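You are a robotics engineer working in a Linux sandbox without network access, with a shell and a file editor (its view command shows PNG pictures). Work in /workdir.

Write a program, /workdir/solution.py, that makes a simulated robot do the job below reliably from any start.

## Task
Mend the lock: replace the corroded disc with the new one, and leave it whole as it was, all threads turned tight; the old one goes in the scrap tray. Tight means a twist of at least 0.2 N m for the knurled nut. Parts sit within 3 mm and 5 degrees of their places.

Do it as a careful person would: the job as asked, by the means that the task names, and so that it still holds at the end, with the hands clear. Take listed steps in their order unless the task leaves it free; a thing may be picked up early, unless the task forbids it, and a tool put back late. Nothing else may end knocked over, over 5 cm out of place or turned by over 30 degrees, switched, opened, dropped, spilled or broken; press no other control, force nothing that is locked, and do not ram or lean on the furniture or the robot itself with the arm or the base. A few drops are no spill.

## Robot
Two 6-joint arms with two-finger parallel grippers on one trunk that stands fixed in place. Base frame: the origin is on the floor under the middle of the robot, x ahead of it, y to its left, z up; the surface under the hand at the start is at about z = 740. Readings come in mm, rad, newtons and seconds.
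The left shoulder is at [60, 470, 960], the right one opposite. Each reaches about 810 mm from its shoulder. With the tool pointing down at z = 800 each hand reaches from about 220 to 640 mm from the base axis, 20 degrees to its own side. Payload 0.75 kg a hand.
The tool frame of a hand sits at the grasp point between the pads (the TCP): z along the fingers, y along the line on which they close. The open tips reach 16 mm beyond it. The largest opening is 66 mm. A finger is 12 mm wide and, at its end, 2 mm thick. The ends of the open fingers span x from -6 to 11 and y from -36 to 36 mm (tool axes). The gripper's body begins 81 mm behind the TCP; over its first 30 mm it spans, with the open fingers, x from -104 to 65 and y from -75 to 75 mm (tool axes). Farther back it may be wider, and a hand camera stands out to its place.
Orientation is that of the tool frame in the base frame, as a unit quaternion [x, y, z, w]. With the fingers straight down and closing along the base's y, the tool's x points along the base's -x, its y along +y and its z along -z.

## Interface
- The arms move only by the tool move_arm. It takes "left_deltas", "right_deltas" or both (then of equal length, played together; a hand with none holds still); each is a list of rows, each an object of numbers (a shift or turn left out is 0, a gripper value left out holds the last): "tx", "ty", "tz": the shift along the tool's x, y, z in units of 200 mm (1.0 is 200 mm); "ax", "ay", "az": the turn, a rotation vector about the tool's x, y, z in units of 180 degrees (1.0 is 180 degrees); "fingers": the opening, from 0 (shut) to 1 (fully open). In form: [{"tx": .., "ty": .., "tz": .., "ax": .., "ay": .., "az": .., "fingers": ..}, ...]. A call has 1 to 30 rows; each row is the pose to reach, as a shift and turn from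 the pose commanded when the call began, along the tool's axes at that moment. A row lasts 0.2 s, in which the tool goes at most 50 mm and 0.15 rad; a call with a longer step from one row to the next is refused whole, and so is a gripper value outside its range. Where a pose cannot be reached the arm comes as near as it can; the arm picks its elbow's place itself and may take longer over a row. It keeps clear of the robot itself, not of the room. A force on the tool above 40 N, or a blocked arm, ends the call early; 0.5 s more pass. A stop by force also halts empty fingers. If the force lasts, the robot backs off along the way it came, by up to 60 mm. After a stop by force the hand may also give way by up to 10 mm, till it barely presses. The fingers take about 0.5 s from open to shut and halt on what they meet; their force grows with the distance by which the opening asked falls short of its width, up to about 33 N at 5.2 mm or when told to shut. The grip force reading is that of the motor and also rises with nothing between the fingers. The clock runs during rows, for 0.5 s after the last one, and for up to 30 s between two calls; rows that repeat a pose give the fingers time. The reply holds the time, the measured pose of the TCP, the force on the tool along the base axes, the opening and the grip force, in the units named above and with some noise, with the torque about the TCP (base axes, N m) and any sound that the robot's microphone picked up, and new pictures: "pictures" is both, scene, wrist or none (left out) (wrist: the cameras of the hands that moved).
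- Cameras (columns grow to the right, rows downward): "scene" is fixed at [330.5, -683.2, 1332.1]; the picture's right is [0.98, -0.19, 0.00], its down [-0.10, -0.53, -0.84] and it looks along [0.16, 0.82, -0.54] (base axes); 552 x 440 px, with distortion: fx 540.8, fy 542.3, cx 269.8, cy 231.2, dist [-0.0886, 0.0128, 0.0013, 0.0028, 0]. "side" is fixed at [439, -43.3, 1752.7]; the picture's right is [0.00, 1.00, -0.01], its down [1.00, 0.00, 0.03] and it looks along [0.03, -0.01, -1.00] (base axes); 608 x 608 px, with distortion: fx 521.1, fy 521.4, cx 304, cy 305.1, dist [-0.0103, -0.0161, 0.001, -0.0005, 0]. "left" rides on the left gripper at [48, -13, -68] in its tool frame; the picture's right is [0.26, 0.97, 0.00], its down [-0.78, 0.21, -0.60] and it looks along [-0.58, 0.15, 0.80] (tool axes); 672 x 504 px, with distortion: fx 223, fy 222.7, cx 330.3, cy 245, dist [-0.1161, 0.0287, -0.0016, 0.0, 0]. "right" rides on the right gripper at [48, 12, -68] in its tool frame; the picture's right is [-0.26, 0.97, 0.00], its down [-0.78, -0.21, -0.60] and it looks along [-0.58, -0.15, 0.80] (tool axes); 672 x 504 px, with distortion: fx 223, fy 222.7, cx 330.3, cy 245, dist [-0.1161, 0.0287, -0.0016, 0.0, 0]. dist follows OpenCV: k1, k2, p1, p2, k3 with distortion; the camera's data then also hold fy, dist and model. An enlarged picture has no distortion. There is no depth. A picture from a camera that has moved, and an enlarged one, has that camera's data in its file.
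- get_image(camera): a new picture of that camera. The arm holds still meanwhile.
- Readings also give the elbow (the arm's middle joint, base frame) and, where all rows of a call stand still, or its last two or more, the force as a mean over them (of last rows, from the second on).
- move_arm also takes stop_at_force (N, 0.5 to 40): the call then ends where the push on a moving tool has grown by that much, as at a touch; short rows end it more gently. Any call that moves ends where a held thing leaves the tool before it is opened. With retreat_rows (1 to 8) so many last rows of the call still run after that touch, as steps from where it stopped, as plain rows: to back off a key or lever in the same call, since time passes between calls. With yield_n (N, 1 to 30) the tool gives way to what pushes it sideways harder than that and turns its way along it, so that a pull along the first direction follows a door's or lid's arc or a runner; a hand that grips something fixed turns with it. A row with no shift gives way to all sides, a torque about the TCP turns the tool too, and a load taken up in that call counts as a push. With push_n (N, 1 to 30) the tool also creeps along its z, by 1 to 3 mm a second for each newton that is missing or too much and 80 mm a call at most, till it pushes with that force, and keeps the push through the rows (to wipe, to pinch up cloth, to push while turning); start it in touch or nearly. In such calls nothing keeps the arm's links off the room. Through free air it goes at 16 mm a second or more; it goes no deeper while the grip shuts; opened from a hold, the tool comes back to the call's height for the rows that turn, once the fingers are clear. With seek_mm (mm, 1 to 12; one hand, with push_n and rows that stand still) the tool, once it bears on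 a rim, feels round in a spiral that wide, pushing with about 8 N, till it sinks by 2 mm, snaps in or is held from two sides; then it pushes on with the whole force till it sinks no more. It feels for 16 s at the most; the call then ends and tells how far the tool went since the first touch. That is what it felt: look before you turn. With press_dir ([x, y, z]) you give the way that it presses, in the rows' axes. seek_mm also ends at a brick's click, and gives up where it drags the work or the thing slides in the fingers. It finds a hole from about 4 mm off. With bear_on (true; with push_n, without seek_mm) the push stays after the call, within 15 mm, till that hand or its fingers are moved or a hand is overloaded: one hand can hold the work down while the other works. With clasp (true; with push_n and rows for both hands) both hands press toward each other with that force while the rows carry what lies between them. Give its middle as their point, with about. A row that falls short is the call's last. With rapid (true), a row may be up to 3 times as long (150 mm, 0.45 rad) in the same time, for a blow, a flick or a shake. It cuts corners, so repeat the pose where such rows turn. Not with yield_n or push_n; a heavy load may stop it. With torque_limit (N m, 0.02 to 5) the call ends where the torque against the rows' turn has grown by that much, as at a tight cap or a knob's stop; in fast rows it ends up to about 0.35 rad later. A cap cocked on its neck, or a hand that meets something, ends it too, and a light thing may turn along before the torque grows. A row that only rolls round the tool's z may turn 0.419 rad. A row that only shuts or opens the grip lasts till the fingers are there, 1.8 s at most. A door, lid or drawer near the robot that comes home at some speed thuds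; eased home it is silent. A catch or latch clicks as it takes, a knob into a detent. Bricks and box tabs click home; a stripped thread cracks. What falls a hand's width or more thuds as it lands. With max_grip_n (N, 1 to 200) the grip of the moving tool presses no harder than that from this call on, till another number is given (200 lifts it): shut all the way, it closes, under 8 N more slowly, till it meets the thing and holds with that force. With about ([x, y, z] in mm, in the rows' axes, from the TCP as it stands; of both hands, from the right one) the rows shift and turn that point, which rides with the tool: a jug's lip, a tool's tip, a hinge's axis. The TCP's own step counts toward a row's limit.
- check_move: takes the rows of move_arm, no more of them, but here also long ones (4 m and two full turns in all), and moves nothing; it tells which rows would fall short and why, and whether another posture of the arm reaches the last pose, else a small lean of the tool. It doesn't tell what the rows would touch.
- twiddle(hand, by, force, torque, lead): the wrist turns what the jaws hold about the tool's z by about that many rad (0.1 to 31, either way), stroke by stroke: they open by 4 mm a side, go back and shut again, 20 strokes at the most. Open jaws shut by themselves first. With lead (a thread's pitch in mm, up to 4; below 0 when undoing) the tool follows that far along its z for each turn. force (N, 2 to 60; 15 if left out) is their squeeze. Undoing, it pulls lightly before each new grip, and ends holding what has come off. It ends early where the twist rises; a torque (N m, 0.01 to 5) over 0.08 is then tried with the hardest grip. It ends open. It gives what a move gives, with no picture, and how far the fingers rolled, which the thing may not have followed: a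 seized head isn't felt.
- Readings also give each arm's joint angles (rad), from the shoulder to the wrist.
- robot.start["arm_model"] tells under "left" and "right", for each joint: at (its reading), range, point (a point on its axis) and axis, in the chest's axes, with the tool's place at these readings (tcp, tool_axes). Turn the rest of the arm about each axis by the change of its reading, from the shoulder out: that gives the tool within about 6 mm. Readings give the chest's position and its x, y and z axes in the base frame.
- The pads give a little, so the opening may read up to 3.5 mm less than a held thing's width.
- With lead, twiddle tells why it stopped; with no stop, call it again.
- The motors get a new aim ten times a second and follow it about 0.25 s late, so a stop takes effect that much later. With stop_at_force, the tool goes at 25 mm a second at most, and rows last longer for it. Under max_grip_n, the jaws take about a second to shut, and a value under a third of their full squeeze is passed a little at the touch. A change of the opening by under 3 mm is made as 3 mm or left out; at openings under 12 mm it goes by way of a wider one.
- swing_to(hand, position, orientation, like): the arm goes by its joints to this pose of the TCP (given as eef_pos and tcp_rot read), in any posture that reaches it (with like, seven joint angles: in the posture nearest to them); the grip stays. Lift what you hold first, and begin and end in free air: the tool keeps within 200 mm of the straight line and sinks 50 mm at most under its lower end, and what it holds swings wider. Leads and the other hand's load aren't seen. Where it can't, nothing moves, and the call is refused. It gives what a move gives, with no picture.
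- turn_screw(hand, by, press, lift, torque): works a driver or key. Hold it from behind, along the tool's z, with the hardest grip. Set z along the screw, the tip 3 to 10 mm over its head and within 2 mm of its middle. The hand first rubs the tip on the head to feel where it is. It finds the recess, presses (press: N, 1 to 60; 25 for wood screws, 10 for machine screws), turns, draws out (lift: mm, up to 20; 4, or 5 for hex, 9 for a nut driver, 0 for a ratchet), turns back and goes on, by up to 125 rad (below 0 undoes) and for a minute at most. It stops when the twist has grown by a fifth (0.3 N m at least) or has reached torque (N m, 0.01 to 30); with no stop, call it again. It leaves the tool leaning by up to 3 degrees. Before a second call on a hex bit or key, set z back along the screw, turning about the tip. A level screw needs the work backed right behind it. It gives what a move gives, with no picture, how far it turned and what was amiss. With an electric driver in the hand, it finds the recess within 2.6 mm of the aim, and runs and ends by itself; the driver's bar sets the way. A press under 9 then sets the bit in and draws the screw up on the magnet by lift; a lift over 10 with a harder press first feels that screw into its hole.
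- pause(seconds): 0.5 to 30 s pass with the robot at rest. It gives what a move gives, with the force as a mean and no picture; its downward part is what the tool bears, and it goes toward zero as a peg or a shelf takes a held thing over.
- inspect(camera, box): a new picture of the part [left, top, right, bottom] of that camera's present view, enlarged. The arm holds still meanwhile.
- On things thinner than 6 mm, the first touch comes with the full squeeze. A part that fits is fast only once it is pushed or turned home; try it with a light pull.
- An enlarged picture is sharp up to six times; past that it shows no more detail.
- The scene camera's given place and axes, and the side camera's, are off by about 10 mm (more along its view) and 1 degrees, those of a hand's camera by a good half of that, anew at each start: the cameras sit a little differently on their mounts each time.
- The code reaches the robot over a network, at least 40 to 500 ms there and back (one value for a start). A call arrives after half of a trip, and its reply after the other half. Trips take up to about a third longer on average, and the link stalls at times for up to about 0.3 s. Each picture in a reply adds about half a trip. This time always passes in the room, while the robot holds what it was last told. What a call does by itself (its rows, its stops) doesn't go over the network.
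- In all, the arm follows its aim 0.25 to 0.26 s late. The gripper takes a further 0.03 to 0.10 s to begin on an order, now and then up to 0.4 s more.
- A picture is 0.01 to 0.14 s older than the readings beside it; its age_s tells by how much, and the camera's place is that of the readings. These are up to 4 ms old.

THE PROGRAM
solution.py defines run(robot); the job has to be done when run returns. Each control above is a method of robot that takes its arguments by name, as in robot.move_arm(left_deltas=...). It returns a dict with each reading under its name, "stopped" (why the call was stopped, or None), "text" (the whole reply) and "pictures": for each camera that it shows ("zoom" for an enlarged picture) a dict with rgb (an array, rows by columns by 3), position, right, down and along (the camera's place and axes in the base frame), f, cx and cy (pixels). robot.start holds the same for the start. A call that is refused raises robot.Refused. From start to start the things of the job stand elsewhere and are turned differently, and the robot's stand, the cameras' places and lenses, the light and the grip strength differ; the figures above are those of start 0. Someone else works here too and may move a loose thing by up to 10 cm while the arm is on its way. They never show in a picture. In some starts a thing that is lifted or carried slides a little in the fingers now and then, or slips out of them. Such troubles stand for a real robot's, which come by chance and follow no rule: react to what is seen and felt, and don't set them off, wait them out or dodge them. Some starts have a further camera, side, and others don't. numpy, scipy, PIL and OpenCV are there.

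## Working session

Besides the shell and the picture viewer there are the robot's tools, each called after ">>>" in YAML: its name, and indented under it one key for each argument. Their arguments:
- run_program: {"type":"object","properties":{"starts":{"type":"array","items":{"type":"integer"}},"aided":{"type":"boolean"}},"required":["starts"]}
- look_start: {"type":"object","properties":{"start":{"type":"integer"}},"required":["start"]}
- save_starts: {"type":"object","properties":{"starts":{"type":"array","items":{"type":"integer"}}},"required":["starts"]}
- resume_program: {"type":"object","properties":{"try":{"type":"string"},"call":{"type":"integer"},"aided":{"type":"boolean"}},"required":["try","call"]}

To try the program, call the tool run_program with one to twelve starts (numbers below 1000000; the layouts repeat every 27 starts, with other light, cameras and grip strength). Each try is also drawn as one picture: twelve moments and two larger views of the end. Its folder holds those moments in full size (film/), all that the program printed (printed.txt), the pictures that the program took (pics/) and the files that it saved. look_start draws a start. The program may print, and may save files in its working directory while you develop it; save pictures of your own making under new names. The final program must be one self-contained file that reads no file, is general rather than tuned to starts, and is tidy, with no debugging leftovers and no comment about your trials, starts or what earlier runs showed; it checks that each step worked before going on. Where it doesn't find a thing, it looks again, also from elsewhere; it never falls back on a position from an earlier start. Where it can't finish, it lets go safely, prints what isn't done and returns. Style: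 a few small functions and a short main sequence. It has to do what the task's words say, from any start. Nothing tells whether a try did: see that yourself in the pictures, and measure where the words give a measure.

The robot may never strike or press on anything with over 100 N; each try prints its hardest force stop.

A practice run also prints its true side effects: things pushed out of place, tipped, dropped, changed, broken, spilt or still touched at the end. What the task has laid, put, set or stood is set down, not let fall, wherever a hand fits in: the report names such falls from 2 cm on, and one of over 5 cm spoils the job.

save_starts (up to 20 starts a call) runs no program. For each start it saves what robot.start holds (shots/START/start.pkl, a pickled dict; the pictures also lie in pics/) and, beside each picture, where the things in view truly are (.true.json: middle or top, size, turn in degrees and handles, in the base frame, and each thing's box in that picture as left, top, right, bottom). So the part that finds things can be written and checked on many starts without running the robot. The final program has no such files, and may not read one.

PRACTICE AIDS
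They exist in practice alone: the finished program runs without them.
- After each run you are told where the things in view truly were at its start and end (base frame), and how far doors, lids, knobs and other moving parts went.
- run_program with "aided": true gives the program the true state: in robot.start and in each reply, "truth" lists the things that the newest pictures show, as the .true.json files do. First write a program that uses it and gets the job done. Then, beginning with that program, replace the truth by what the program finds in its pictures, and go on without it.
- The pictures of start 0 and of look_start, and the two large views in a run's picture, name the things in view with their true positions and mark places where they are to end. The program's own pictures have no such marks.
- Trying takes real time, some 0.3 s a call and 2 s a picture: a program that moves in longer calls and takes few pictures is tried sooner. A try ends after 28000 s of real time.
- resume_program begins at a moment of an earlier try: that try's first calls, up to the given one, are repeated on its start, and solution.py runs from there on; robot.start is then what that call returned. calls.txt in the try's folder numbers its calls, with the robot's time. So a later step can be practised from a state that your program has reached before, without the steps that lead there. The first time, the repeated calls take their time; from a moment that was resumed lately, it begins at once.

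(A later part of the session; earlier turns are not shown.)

```bash
cd /workdir && cat mk.sh && wc -l src/*.py && cat src/hand.py
```

```text
#!/bin/bash
# dev build; extra arguments are lines appended
cd /workdir/src; cat geo.py edges.py marks.py parts.py chart.py chain.py hand.py bench.py job.py dev2.py > ../solution.py
for l in "$@"; do echo "$l" >> ../solution.py; done
python3 -m pyflakes ../solution.py 2>/dev/null | grep -v redefinition; python3 -m py_compile ../solution.py
   327 src/bench.py
    55 src/chain.py
    85 src/chart.py
    74 src/dev2.py
    39 src/devlog.py
    14 src/e0.py
    19 src/e1.py
    37 src/e10.py
    18 src/e11.py
    26 src/e12.py
    20 src/e13.py
    20 src/e14.py
     9 src/e15.py
    21 src/e16.py
    16 src/e17.py
    28 src/e18.py
    12 src/e19.py
    19 src/e2.py
    31 src/e3.py
    44 src/e4.py
    10 src/e5.py
    15 src/e6.py
    22 src/e7.py
    21 src/e8.py
    10 src/e9.py
   170 src/edges.py
    37 src/exp_base.py
   104 src/geo.py
   304 src/hand.py
   494 src/job.py
    57 src/marks.py
   181 src/parts.py
    14 src/x1.py
    25 src/x2.py
  2378 total


TIPS = pose((3.6, 0, 16))
WRIST, REACH = 216.0, 584.0
ROW_KEYS = ("tx", "ty", "tz", "ax", "ay", "az")
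FULL_OPENING = 66.0
STIFFNESS = np.array([170, 170, 220, 120, 120, 15]) * 1000.0
# How far (mrad) each joint's aim has to lead it, backward and forward, to get it over its friction and its load:
# a fixed part, and one for every 100 mm that the upper arm, the forearm and the hand reach out.
LEADS = np.array([[(-2.5, 0, 0, 0), (-13, -9.5, -5, -0.8), (-9.6, 0, -1, -1.7), (-3, 0, 0, 0), (-4.4, 0, 0, -1), (-4, 0, 0, 0)],
                  [(2.5, 0, 0, 0), (6, -2.6, -2.1, -1.6), (5.6, 0, -2, -4.1), (3, 0, 0, 0), (3.4, 0, 0, -2.1), (4, 0, 0, 0)]])


class Trouble(Exception):
    """A step did not work."""


class OutOfRange(Trouble):
    """A move was not made, as the arm can't go that way."""


def hull(opening):
    """Points on the outside of a hand: fingers, body, bracket and camera."""
    fingers = [(x, side * (opening / 2 + 3 + 0.47 * back), -back) for back in (0, 10, 20, 35, 55, 74)
               for x in (-6 - 0.37 * back, 0, 6 + 0.2 * back) for side in (-1, 1)]
    body = [(x, y, -97) for x in (-40, 0, 40) for y in (-75, -40, 0, 40, 75)]
    bracket = [(x, y, z) for x, z in ((-70, -97), (-108, -97), (-145, -125)) for y in (-30, 0, 30)]
    camera = [(x, y, z) for x, z in ((30, -88), (56, -72), (75, -100)) for y in (-32, -16, 0, 16, 32)]
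    return np.array(fingers + body + bracket + camera, float)


def clearance(place, opening, obstacles):
    """How far a hand in this pose keeps from those obstacles that stand higher than its fingertips."""
    points = carried(place, hull(opening))
    return min([solid.distance(points) for solid in obstacles if solid.top > place[2, 3]], default=np.inf)


class Hand:
    """One arm with its camera. Poses are those of the point between the fingertips, as it truly lies."""

    def __init__(self, robot, side):
        start = robot.start
        self.robot, self.side = robot, side
        self.chain = Chain(start["arm_model"][side], pose(start["chest position"], np.array(start["chest axes"]).T))
        self.chain.tool = self.chain.tool @ TIPS
        self.shoulder = self.chain.points[1]
        self.bones = np.linalg.norm(np.diff(self.chain.points[[1, 2, 4]], axis=0), axis=1)
        self.note(start)
        self.aim, self.bias = self.joints.copy(), np.zeros((2, 6))
        self.lens = View(start["pictures"][side])
        self.mount = self.read_mount = inverse(self.lens.read) @ self.read
        self.error = np.zeros(6)
        self.part = self.load = None
        self.adrift = False

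    def note(self, reply):
        axes = Rotation.from_quat(reply[self.side + "_tcp_rot"]).as_matrix()
        self.note_pose(pose(reply[self.side + "_eef_pos"], axes) @ TIPS,
                       np.array(reply[self.side + "_joint angles"])[Chain.MOVING])
        self.opening = reply[self.side + "_grip_width"]
        self.force = np.array(reply[self.side + "_force"])
        self.torque = np.array(reply[self.side + "_torque"])
        self.text = reply.get("text", "")

    def note_pose(self, read, coarse):
        fine = self.chain.solve(read, coarse)
        self.read, self.joints = read, coarse if fine is None or np.abs(fine - coarse).max() > 0.05 else fine

    def arm(self, place):
        """From the shoulder to the wrist."""
        return place[:3, 3] - WRIST * place[:3, 2] - self.shoulder

    def swivel(self, place):
        """The turn about the vertical from straight ahead to where the arm points."""
        x, y = unit(self.arm(place)[:2])
        return np.array([[x, -y, 0], [y, x, 0], [0, 0, 1]])

    def twist(self, place):
        """How far the hand is turned about the vertical from where the arm points."""
        return yaw_of(self.swivel(place).T @ -place[:3, :3])

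    def truly(self, read):
        shift, twist = self.error.reshape(2, 3) @ self.swivel(read).T
        return pose(read[:3, 3] + shift, turn(twist) @ read[:3, :3])

    def as_read(self, true):
        read = true
        for _ in range(3):
            shift, twist = self.error.reshape(2, 3) @ self.swivel(read).T
            read = pose(true[:3, 3] - shift, turn(-twist) @ true[:3, :3])
        return read

    def correct(self, true, read):
        self.error = (gap(read, true).reshape(2, 3) @ self.swivel(read)).ravel()

    @property
    def now(self):
        return self.truly(self.read)

    @property
    def eye(self):
        return self.now @ inverse(self.mount)

    @property
    def holding(self):
        return self.part is not None and self.opening > self.part.kind.width / 2

    def strain(self, goal):
        """How awkward a pose is for the arm; infinite out of reach, and where the wrist would be straight."""
        if np.linalg.norm(self.arm(goal)) > REACH + 30 or abs(self.twist(goal)) > 1.95:
            return np.inf
        read, (upper, fore) = self.as_read(goal), self.bones
        arm = self.arm(read)
        span, out = np.linalg.norm(arm), np.linalg.norm(arm[:2])
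        if span > REACH or out < 190:
            return np.inf
        forearm = np.arctan2(arm[2], out) - np.arccos((span ** 2 + fore ** 2 - upper ** 2) / (2 * span * fore))
        bend = wrapped(forearm - np.arctan2(read[2, 2], read[:2, 2] @ arm[:2] / out))
        if bend < 0.3:
            return np.inf
        return self.twist(goal) ** 2 + (max(span - REACH + 30, 0) / 12) ** 2 + (max(0.55 - bend, 0) / 0.12) ** 2

    def leads(self, joints):
        """The least and the greatest lead of each joint in this posture."""
        links = self.chain.frames(joints)
        places = [carried(links[k], self.chain.points[k]) for k in (1, 2, 4)] + [(links[-1] @ self.chain.tool)[:3, 3]]
        reaches = np.diff(places, axis=0)[:, :2] @ unit((places[2] - places[0])[:2]) / 100
        return np.sort(LEADS @ np.r_[1, reaches] / 1000 + self.bias, axis=0)

    def obey(self, call, aim, **arguments):
        """Makes a call that moves the arm to this aim. After a stop, the commanded pose is unknown."""
        try:
            reply = call(**arguments)
        except self.robot.Refused as refusal:
            raise OutOfRange(f"the {self.side} arm refused a move: {refusal}")
        self.note(reply)
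        self.aim = np.array(aim)
        LOG(self, 'send', reply)  # DEV
        if reply["stopped"]:
            self.aim, self.adrift = self.joints.copy(), True
            raise Trouble(f"the {self.side} arm was stopped: {reply['stopped']}")
        if self.part is not None and not self.holding:
            raise Trouble(f"the {self.part.kind.name} slipped out of the {self.side} hand")

    def send(self, aims, opening=None, **options):
        """Plays these joint aims, one a row."""
        back = TIPS @ inverse(self.chain.pose(self.aim))
        rows = []
        for aim in aims:
            step = gap(np.eye(4), back @ self.chain.pose(aim) @ inverse(TIPS))
            rows.append(dict(zip(ROW_KEYS, (step / ([200] * 3 + [np.pi] * 3)).tolist())))
            if opening is not None:
                rows[-1]["fingers"] = min(1.0, opening / FULL_OPENING)
        self.obey(self.robot.move_arm, aims[-1], **{self.side + "_deltas": rows}, **options)

    def easy_aim(self, joints):
        return joints + self.leads(joints).mean(0)

    def swing(self, aim):
        """Goes by the joints to this aim, which is then known to be the commanded one."""
        tool = self.chain.pose(aim) @ inverse(TIPS)
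        self.obey(self.robot.swing_to, aim, hand=self.side, position=tool[:3, 3].tolist(),
                  orientation=Rotation.from_matrix(tool[:3, :3]).as_quat().tolist(), like=np.insert(aim, 2, 0).tolist())
        self.adrift = False

    def joints_for(self, goal, near, slack=0.0):
        """Joint angles for a pose, which may be drawn in toward the shoulder by slack to get within reach."""
        read = self.as_read(goal)
        arm = self.arm(read)
        read[:2, 3] -= unit(arm[:2]) * np.clip(np.linalg.norm(arm) - REACH - 10, 0, slack)
        joints = self.chain.solve(read, near)
        if joints is None or joints[2] < 0.3:
            raise OutOfRange(f"the {self.side} arm does not reach {goal[:3, 3].round()}")
        return joints

    def course(self, goals, pace, spin):
        """Joint angles, one set a row, along straight lines through these poses."""
        course, start = [self.joints], self.now
        for goal in goals:
            step = gap(start, goal)
            rows = int(np.ceil(1.3 * max(np.linalg.norm(step[:3]) / pace, np.linalg.norm(step[3:]) / spin, 0.5)))
            for share in np.arange(1, rows + 1) / rows:
                eased = share - 0.6 * np.sin(2 * np.pi * share) / (2 * np.pi) if rows > 2 else share
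                course.append(self.joints_for(between(start, goal, eased), course[-1], 150 * (share < 1)))
            start = goal
        return np.array(course)

    def aims_along(self, course):
        """Aims that lead each joint through a course by as much as it trails."""
        lead, aims = np.clip(self.aim - self.joints, *self.leads(self.joints)), []
        for before, joints in zip(course, course[1:]):
            low, high = self.leads(joints)
            wanted = np.clip(lead + (joints - before) * 500 * (high - low), low, high)
            if np.abs(wanted - lead)[1] > 0.02 or not aims:
                aims.append(before + lead + 0.75 * (wanted - lead))
            lead = wanted
            aims.append(joints + lead)
        return aims

    def move(self, *goals, pace=25.0, spin=0.09, opening=None, free=True, **options):
        """Goes through these poses; free means that nothing is touched, so that the arm shows how it trails."""
        course = self.course(goals, pace, spin)
        aims = self.aims_along(course)
        aims = list(short_steps(self.chain, self.aim, aims + aims[-1:] * 2 * free, 0.4 if options.get("rapid") else 0.14))
        for first in range(0, len(aims), 30):
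            self.send(aims[first:first + 30], opening, **options)
        if free and not self.adrift:
            pushed = np.isclose(self.aim - course[-1], self.leads(course[-1]))
            late = np.clip(course[-1] - self.joints, -0.01, 0.01) * (0.1, 0.25, 0.15, 0, 0.1, 0)
            self.bias = np.clip(self.bias + pushed * late, -0.012, 0.012)

    def lower(self, goal):
        """Goes on straight down in short steps, to the height of this pose or till something bears the hand."""
        free = self.force[2]
        for _ in range(int((self.now[2, 3] - goal[2, 3]) / 2.5) + 4):
            above = self.now[2, 3] - goal[2, 3]
            if above < 0.7 or self.force[2] > free + 3.5:
                return
            step = np.linalg.solve(self.chain.slopes(self.joints)[0], np.r_[-UP * np.clip(above, 1.5, 3), 0, 0, 0])
            self.send([self.aim + step] * 3)

    def push_down(self, newtons):
        """Presses harder by about this much, and gives way to what pushes sideways."""
        push = np.r_[self.force[:2] / 2, -newtons]
        self.send([self.aim + self.chain.slopes(self.joints)[0][:3].T @ push / STIFFNESS] * 2)

    def seek(self):
        """Presses lightly down and feels round for a pin. After that, the commanded pose is only roughly known."""
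        with contextlib.suppress(Trouble):
            self.send([self.aim] * 3, push_n=8, seek_mm=4, press_dir=(-self.now[2, :3]).tolist())
        self.relax()
        self.aim, self.adrift = self.easy_aim(self.joints), True

    def relax(self):
        """Gives way till the hand barely pushes or pulls."""
        for _ in range(8):
            if np.linalg.norm(self.force) < 8:
                break
            self.push_down(np.clip(2 - self.force[2], -8, 8))

    def tug(self):
        """Pulls gently at what the hand holds, and tells whether that is fast."""
        start = self.now[2, 3]
        for _ in range(14):
            self.push_down(-3)
            SAY('tug', round(self.now[2, 3] - start, 1), self.force)  # DEV
            if self.now[2, 3] > start + 4.5:
                return False
            if self.force[2] < -11:
                break
        self.relax()
        return True

    def grip(self, opening, force=200):
        self.send([self.aim] * 3, opening, max_grip_n=force)

    def look(self, points=None, margin=0):
        """A picture from this hand, enlarged round these points of the room."""
        if points is None:
            view = View(self.robot.get_image(camera=self.side)["pictures"][self.side])
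        else:
            size = self.lens.size
            spots = np.clip(self.lens.pixels(carried(inverse(self.eye), points)), 0, size)
            low, high = spots.min(0) - margin, spots.max(0) + margin
            half = size * np.clip(((high - low) / size).max(), 1 / 6, 0.62) / 2
            middle = np.clip((low + high) / 2, half, size - half)
            box = [int(edge) for edge in (*middle - half, *middle + half)]
            view = View(self.robot.inspect(camera=self.side, box=box)["pictures"]["zoom"])
        self.note_pose(view.read @ self.read_mount, self.joints)
        LOG(self, 'look', view)  # DEV
        return view

    def fingers(self):
        return fingers_in_view(self.mount, self.opening)

    def in_the_way(self):
        """The fingers and what they hold, as things that hide others."""
        if self.part is None:
            return self.fingers()
        return self.fingers() + [([self.part.kind.bulk(3)], self.mount @ self.load)]

    def find_fingers(self):
        """Learns how the camera sits on the hand, from the fingertips in its picture."""
        edges = finger_edges(self.opening)
        view = self.look(carried(self.now, edges[:, :3]), 40)
        start, _ = best_shift(view, self.mount, edges, lattice((17, 14, 20), 1.5), 4)
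        mount, share = fit(view, start, lambda seen, reach: edge_matches(view, seen, edges, reach),
                           [10] * 3 + [0.005] * 3, (8, 5, 3, 2))
        if share > 0.8:
            self.mount = mount
        DRAW(view, mount, edge_matches(view, mount, edges, 2), f'fingers {share:.2f} {inverse(mount)[:3,3]}')  # DEV
        return share > 0.8

    def see_load(self):
        """Measures how the part lies in the fingers; tells whether it shows there as it should."""
        kind = self.part.kind
        view = self.look(carried(self.now @ self.load, block(*np.minimum(kind.size[:2] + 5, 48), 0, kind.size[2])), 10)
        for reach in (4, 12):
            seen, share, clear = fit_part(view, self.mount @ self.load, kind, self.fingers(), reach, 0.04)
            NOTE_LOAD(self, view, seen, share, clear)  # DEV
            if share > 0.5:
                self.load = inverse(self.mount) @ seen
                return True
        return False
```

```bash
cd /workdir && cat src/bench.py
```

```text
TABLE_GUESS = 740.0
CRUISE = 96.0
PLINTH = Solid([(x, y, z) for x in (-200, 196) for y in (-650, 650) for z in (700, 860)])
# Places of the left hand (fingertips, heading, lean); those of the right one mirror them.
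HOME = (310, 240, 740)
RESTS = (((290, 390, 880), 0.0, 0.0), ((260, 260, 900), -0.6, 0.0), ((330, 470, 900), 0.3, 0.0))
LOOKOUTS = (((430, 130, 1030), -0.3, 0.2), ((330, 210, 1030), -0.3, 0.0))
MORE_LOOKOUTS = (((480, 330, 1030), 0.0, 0.25), ((360, 50, 1030), -0.5, 0.1), ((300, 420, 1030), 0.0, 0.0))
LEANS = np.r_[-0.4:-0.05:0.1, 0.1:0.81:0.05]
# A toppled part is taken with one of these headings and leans, and set down with the hand tipped by TUMBLE.
TUMBLING, TUMBLE = ((0.0, -0.66), (np.pi, 0.84)), 1.5


def station(hand, place, heading, lean):
    side = 1 if hand.side == "left" else -1
    return leaning(np.multiply(place, (1, side, 1)), side * heading, lean)


class Thing:
    """A loose thing, or a part of the lock with its seat there. Fitted means on its pin; fallen, that it may lie any way."""

    def __init__(self, kind, *offset):
        self.kind, self.offset, self.fitted = kind, np.array(offset, float), bool(offset)
        self.place = self.fitting = self.error = None
        self.fallen = False
        self.lift = 0.0     # how far it is unscrewed


class Bench:
    """What is known of the table, the lock and the hands, and the ways to find it out."""

    def __init__(self, robot):
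        self.hands = [Hand(robot, side) for side in ("left", "right")]
        self.knobs = [Thing(KNOB, 0, y, KNOB_SEAT) for y in SPINDLES]
        self.discs = [Thing(DISC, 0, y, DISC_SEAT) for y in SPINDLES]
        self.nut, self.cover = Thing(NUT, 0, STUD, NUT_SEAT), Thing(COVER, 0, 0, COVER_SEAT)
        self.new_disc, self.tray = Thing(NEW_DISC), Thing(TRAY)
        self.old_disc = self.lock = self.bare = self.busy = None
        self.table = TABLE_GUESS

    def things(self):
        return [*self.knobs, *self.discs, self.nut, self.cover, self.new_disc, self.tray]

    def at_rest(self, but=None):
        held = [but] + [hand.part for hand in self.hands]
        return [thing for thing in self.things() if thing.place is not None and thing not in held]

    def seat(self, part):
        return self.lock @ pose(part.offset)

    def on_pin(self, part):
        return raised(self.seat(part), np.clip(part.lift, 0, NUT.rest))

    def lock_solids(self, but=None):
        """The lock as it shows now."""
        shut = self.cover.fitted and but is not self.cover
        solids = [WOOD, SHUT] if shut else [WOOD, PLATE, FENCE]
        for y in SPINDLES:
            solids += placed(PIN, pose((0, y, 0)))
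        for part in [*self.knobs, self.nut] if shut else [*self.discs, self.new_disc]:
            if part.fitted and part is not but:
                solids += placed(part.kind.body[:3], pose(part.offset + UP * np.clip(part.lift, 0, NUT.rest)))
        return solids

    def obstacles(self, but=None):
        """Plain solids round all that stands on the table, in the room's frame."""
        things = [placed([thing.kind.bulk()], thing.place)[0] for thing in self.at_rest(but)]
        return [PLINTH] + placed(LOCK_BULK, self.lock) + things

    def relief(self):
        """For each cell: the height at which a loose thing would lie there."""
        heights = np.full(CELLS.shape[:2], self.table)
        for solid in placed([WOOD, SHUT if self.cover.fitted else PLATE], self.lock):
            heights[covered([solid])] = solid.top
        return heights

    def aloft(self, goal):
        """A pose raised to the height for travel, which is greater with the cover, as that may hang askew."""
        height = CRUISE + 35 * any(hand.part is self.cover for hand in self.hands)
        return raised(goal, max(0.0, self.table + height - goal[2, 3]))

    def fly(self, hand, *goals, **options):
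        """Goes through free air: straight where the arm's range allows, or else by the joints and higher up."""
        try:
            hand.move(*goals, **options)
        except OutOfRange:
            for goal in (hand.now, goals[-1]):
                hand.swing(hand.easy_aim(hand.joints_for(raised(self.aloft(goal), 50), hand.chain.rest, 80)))
            if options.get("opening"):
                hand.grip(options["opening"])

    def rise(self, hand):
        if hand.now[2, 3] < self.aloft(hand.now)[2, 3] - 8:
            self.fly(hand, self.aloft(hand.now), pace=15, free=False)

    def travel(self, hand, goal, opening=None):
        """Takes the hand, high over all things, to above this pose; the other hand makes way."""
        if self.busy not in (None, hand):
            self.rest(self.busy)
        self.busy = hand
        self.rise(hand)
        start, end = hand.now, self.aloft(goal)
        roll = hand.twist(end) - hand.twist(start) + yaw_of(hand.swivel(start).T @ hand.swivel(end))
        halfway = pose((start[:3, 3] + end[:3, 3]) / 2, turn(UP * roll / 2) @ start[:3, :3])
        self.fly(hand, *[halfway] * int(abs(roll) > 2), end, opening=opening, pace=25 if hand.part else 35, spin=0.12)
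        hand.swing(hand.aim)

    def rest(self, hand):
        self.travel(hand, station(hand, *RESTS[0]))
        self.busy = None

    def wake(self):
        """Brings the hands to rest and has each camera find its fingers."""
        for hand in self.hands:
            for rest in RESTS:
                hand.swing(hand.easy_aim(hand.joints_for(station(hand, *rest), hand.joints)))
                if hand.find_fingers():
                    break
            else:
                raise Trouble(f"the {hand.side} camera does not see its fingers")

    def lock_in_view(self, hand, view):
        """The hand's pose in the frame of the whole lock, or None where that does not show."""
        guesses = list(knob_rows(chart(view, hand.eye, hand.fingers(), self.table + 60), self.table))
        for guess in guesses:
            close = hand.look(carried(guess, block(60, 160, 0, 68)))
            seen, share = fit(close, inverse(hand.eye) @ guess, matcher(close, self.lock_solids(), hand.fingers()),
                              [20] * 3 + [0.08] * 3, (20, 14, 10, 6, 4, 3), (0, 0, 50))
            SAY('lock in view', hand.side, round(share, 2))  # DEV
            if share > 0.7:
                return inverse(seen) @ hand.mount
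        return None

    def survey(self):
        """Looks over the table with both hands: finds the lock, the bare table, the tray and the new disc."""
        pictures, sightings = [], {}
        for hand in self.hands:
            for count, lookout in enumerate(LOOKOUTS + MORE_LOOKOUTS):
                if count >= len(LOOKOUTS) and hand in sightings:
                    break
                self.travel(hand, station(hand, *lookout))
                pictures.append((hand, hand.read, hand.look()))
                found = None if hand in sightings else self.lock_in_view(hand, pictures[-1][2])
                if found is not None:
                    sightings[hand] = (hand.read, found)
        if not sightings:
            raise Trouble("the lock is not to be seen")
        probes = [(0, -60, 0), (0, 0, 0), (0, 60, 0)]
        self.lock = levelled(*(np.vstack([carried(pair[k], probes) for pair in sightings.values()]) for k in (1, 0)))
        self.table = self.lock[2, 3]
        for hand, (read, found) in sightings.items():
            hand.correct(self.lock @ found, read)
        charts = [chart(view, hand.truly(read) @ inverse(hand.mount), hand.fingers(), self.relief() + 8)
                  for hand, read, view in pictures]
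        self.bare = cv2.medianBlur(votes(charts, *BARE), 5) > 0
        for part in self.things():
            if part.fitted:
                part.place = self.seat(part)
            elif not self.pick_out(part, charts, 0.5):
                self.search(part)
        SAY('lock', self.lock[:3, 3], np.degrees(yaw_of(self.lock)), 'disc', self.new_disc.place[:3, 3], 'tray', self.tray.place[:3, 3])  # DEV

    def chart(self, hand):
        view, lock = hand.look(), [WOOD, SHUT if self.cover.fitted else PLATE]
        return chart(view, hand.eye, hand.in_the_way() + [(lock, inverse(hand.eye) @ self.lock)], self.relief() + 8)

    def candidates(self, thing, charts, least, ground, weight):
        """The places where these charts seem to show a thing, the likeliest first."""
        kind, last, heights = thing.kind.proper, thing.place, self.relief()
        merits, yaws = np.swapaxes([likeness(names, kind, ground, weight) for names in charts], 0, 1)
        handicap = np.zeros(CELLS.shape[:2]) if last is None else distances(last) / 1000
        for other in self.at_rest(thing):
            handicap += 9 * (distances(other.place) < 18) * (other.kind.colours == kind.colours)
        for _ in range(5):
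            best = np.unravel_index((merits - handicap).argmax(), merits.shape)
            SAY('candidate', kind.name, round(merits[best], 2), CELLS[best[1:]], 'was', None if last is None else last[:2, 3])  # DEV
            if merits[best] < least:
                return
            yaw = 0.0 if last is None else yaw_of(last)
            yaw += kind.oblong * wrapped(2 * (yaws[best] - yaw)) / 2
            place = upright((*CELLS[best[1:]], heights[best[1:]]), yaw)
            yield place
            handicap += 9 * (distances(place) < 25)

    def pick_out(self, thing, charts, least, ground=BARE):
        """Goes by the colours alone to find a thing on these charts; tells whether it is there."""
        place = next(self.candidates(thing, charts, least, ground, 0.3), None)
        if place is not None:
            thing.place = place
        return place is not None

    def lookouts(self, near):
        """Hands and their poses from which to look for a thing: over this place, then all over the table."""
        hands = sorted(self.hands, key=lambda hand: np.linalg.norm(hand.shoulder - near))
        way = (np.maximum(near, (300, -np.inf, 0)) - hands[0].shoulder)[:2]
        over = hands[0].shoulder[:2] + unit(way) * np.clip(np.linalg.norm(way), 260, 470)
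        yield hands[0], leaning((*over, self.table + 240), np.arctan2(way[1], way[0]), 0)
        for lookouts, hand in itertools.product((LOOKOUTS, MORE_LOOKOUTS), hands):
            for lookout in lookouts:
                yield hand, station(hand, *lookout)

    def search(self, thing):
        """Looks for a thing from one lookout after another, and closely at whatever might be it."""
        best = doubtful = 0.6
        for hand, lookout in self.lookouts((self.lock if thing.place is None else thing.place)[:3, 3]):
            self.travel(hand, lookout)
            charts = [self.chart(hand)]
            if thing is self.tray:
                if self.pick_out(thing, charts, 0.5):
                    return
                continue
            for place in self.candidates(thing, charts, 0.3, BARE + ("black", "wood"), 0.6):
                best = max(best, self.examine(hand, thing, place, 14, best, thing.fallen))
                if best > 0.7:
                    return
        if best == doubtful:
            thing.fallen = True
            raise Trouble(f"the {thing.kind.name} is not to be seen")

    def sight(self, hand, part, rough=False):
        """Corrects the hand's idea of where it is, from a picture of the lock round this part's seat."""
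        pivot = (0, part.offset[1], 60)
        view = hand.look(np.vstack([carried(self.lock @ pose(pivot), block(45, 60, -30, 8)),
                                    carried(hand.now, block(18, 18, -8))]))
        solids, others = self.lock_solids(hand.part), hand.in_the_way()
        near = [WOOD_BULK] + solids[1:] + [BARE_STUD] * (hand.part is self.nut)
        match = matcher(view, near, others, 50 if SHUT in solids else None)
        start = inverse(hand.eye) @ self.lock
        for reach in (0, 12, 24)[rough:]:
            shifts = lattice((reach, reach, 0.7 * reach), max(1.5, reach / 10))
            seen, _ = best_shift(view, start, outline(solids, start, others), shifts, 4)
            leeway = [10 if reach else 3] * 3 + [0.06 if rough else 0.002] * 3
            seen, share = fit(view, seen, match, leeway, (14, 10, 6, 4, 3)[reach == 0:], pivot)
            NOTE_SIGHT(self, hand, view, seen, share, match, reach)  # DEV
            if share > (0.5 if reach else 0.45):
                return hand.correct(self.lock @ inverse(seen) @ hand.mount, hand.read)
        raise Trouble("the lock does not look as it should")

    def examine(self, hand, part, place, reach, least=0.55, any_way=False):
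        """Measures how a part lies at this place. Returns the share of its outline that shows, or 0 if that is too small."""
        half = np.minimum(part.kind.proper.size[:2], 45 if reach <= 8 else np.inf) + reach + 5
        view = hand.look(carried(place, block(*half, 0, 30 if any_way else part.kind.size[2])))
        others = hand.fingers() + [(self.lock_solids(part), inverse(hand.eye) @ self.lock)] * (part is not self.cover)
        kind, seen, share = recognise(view, inverse(hand.eye) @ place, part.kind, others, reach, any_way)
        NOTE_PART(hand, part, kind, place, view, seen, share, others)  # DEV
        if share < least:
            return 0.0
        found, middle = hand.eye @ seen, UP * kind.size[2] / 2
        part.kind, part.place = kind, upright(carried(found, middle) - middle, yaw_of(found))
        if found[2, 2] < 0.98:
            part.place = raised(part.place, -3)
        return share

    def effort(self, hand, goal, opening, obstacles):
        """How awkward and how cramped a pose of the hand is; infinite where it won't do."""
        strain = hand.strain(self.aloft(goal))
        strain = strain if np.isinf(strain) else max(strain, hand.strain(goal))
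        if np.isinf(strain):
            return strain
        room = clearance(goal, opening, obstacles)
        return strain + (max(0, 20 - room) / 7) ** 2 + max(0, 5 - room) ** 2 / 3 if room > -1 else np.inf

    def best_grasp(self, kind, place, hands, headings=(), obstacles=(), rolls=()):
        """The hand, and its pose on a thing, with which that is easiest to take and to turn by these angles."""
        options = []
        for hand, heading, lean in itertools.product(hands, headings or kind.headings, LEANS):
            grasp = leaning((0, 0, kind.hold), np.radians(heading), lean)
            effort = self.effort(hand, place @ grasp, kind.opening, obstacles) + (lean / 0.3) ** 2 + (lean < 0)
            effort += 4 * (heading not in kind.headings)
            effort += sum(hand.strain(place @ upright((0, 0, 0), roll) @ grasp) / 4 for roll in rolls)
            options.append((effort, hand, grasp))
        effort, hand, grasp = min(options, key=lambda option: option[0])
        SAY('grasp', kind.name, hand.side, round(effort, 1), np.degrees(yaw_of(-place @ grasp)).round(), np.arccos(-grasp[2, 2]).round(2))  # DEV
        if np.isinf(effort):
            raise Trouble(f"no hand gets at the {kind.name}")
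        return hand, grasp

    def fitting(self, part):
        """The hand and the grasp with which a part comes off the lock and goes to where it belongs."""
        if part.fitting is None:
            hands, rolls = self.hands, (-0.9, 0.9) if part is self.nut else ()
            if part is self.old_disc:
                hands = [min(hands, key=lambda hand: np.linalg.norm(hand.shoulder - self.tray.place[:3, 3]))]
            part.fitting = self.best_grasp(part.kind.proper, self.seat(part), hands, part.kind.on_lock, rolls=rolls)
        return part.fitting

    def wanted(self, part):
        """The hands and grasps that get a loose part on: a quarter turn nearer upright, or to where it belongs."""
        if part.kind.righted is None:
            return [self.fitting(part)]
        middle = UP * part.kind.size[2] / 2
        return [(hand, leaning(middle, *way) @ pose((0, 0, 3))) for hand in self.hands for way in TUMBLING]

    def best_place(self, kind, uses, near):
        """The roomiest place near by where a thing suits one hand and grasp out of each of these lists, or None."""
        obstacles = self.obstacles()
        free = (self.bare & ~covered(obstacles)).astype(np.uint8)
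        room = cv2.distanceTransform(free, cv2.DIST_L2, 5) * CELL - kind.proper.size[0]
        spine = np.outer(np.linspace(-1, 1, 7), (0, kind.proper.size[1] - kind.proper.size[0], 0))
        costs = distances(near) / 60 + (np.maximum(50 - room, 0) / 12) ** 2 + 99 * (room < 22)
        best = (np.inf, None)
        for cell in sorted(map(tuple, np.argwhere(costs[::6, ::6] < 99) * 6), key=costs.__getitem__):
            if costs[cell] > best[0]:
                break
            for yaw in yaw_of(self.lock) + np.radians(np.arange(0, 360, 20)):
                place = upright((*CELLS[cell], self.table), yaw)
                under = ((carried(place, spine)[:, :2] - CELLS[0, 0]) / CELL).astype(int)
                least = room[tuple(np.clip(under, 0, np.array(room.shape) - 1).T)].min()
                cost = costs[cell] + (max(40 - least, 0) / 12) ** 2 if least >= 22 else np.inf
                for ways in uses:
                    if cost < best[0]:
                        cost += min(self.effort(hand, place @ grasp, kind.opening, obstacles) for hand, grasp in ways) / 2
                best = min(best, (cost, place), key=lambda option: option[0])
        SAY('park', kind.name, round(best[0], 1), best[1] is not None and (best[1][:3, 3], np.degrees(yaw_of(best[1])).round()))  # DEV
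        return best[1]

    def parking_place(self, hand):
        """A bare place for what the hand holds, from which it can be taken as wanted if there is one."""
        held, later = [(hand, inverse(hand.load))], self.wanted(hand.part)
        home = station(later[0][0] if len(later) == 1 else hand, HOME, 0, 0)
        for uses in ([held, later], [held]):
            place = self.best_place(hand.part.kind, uses, home)
            if place is not None:
                return place
        raise Trouble(f"there is no room for the {hand.part.kind.name}")
```

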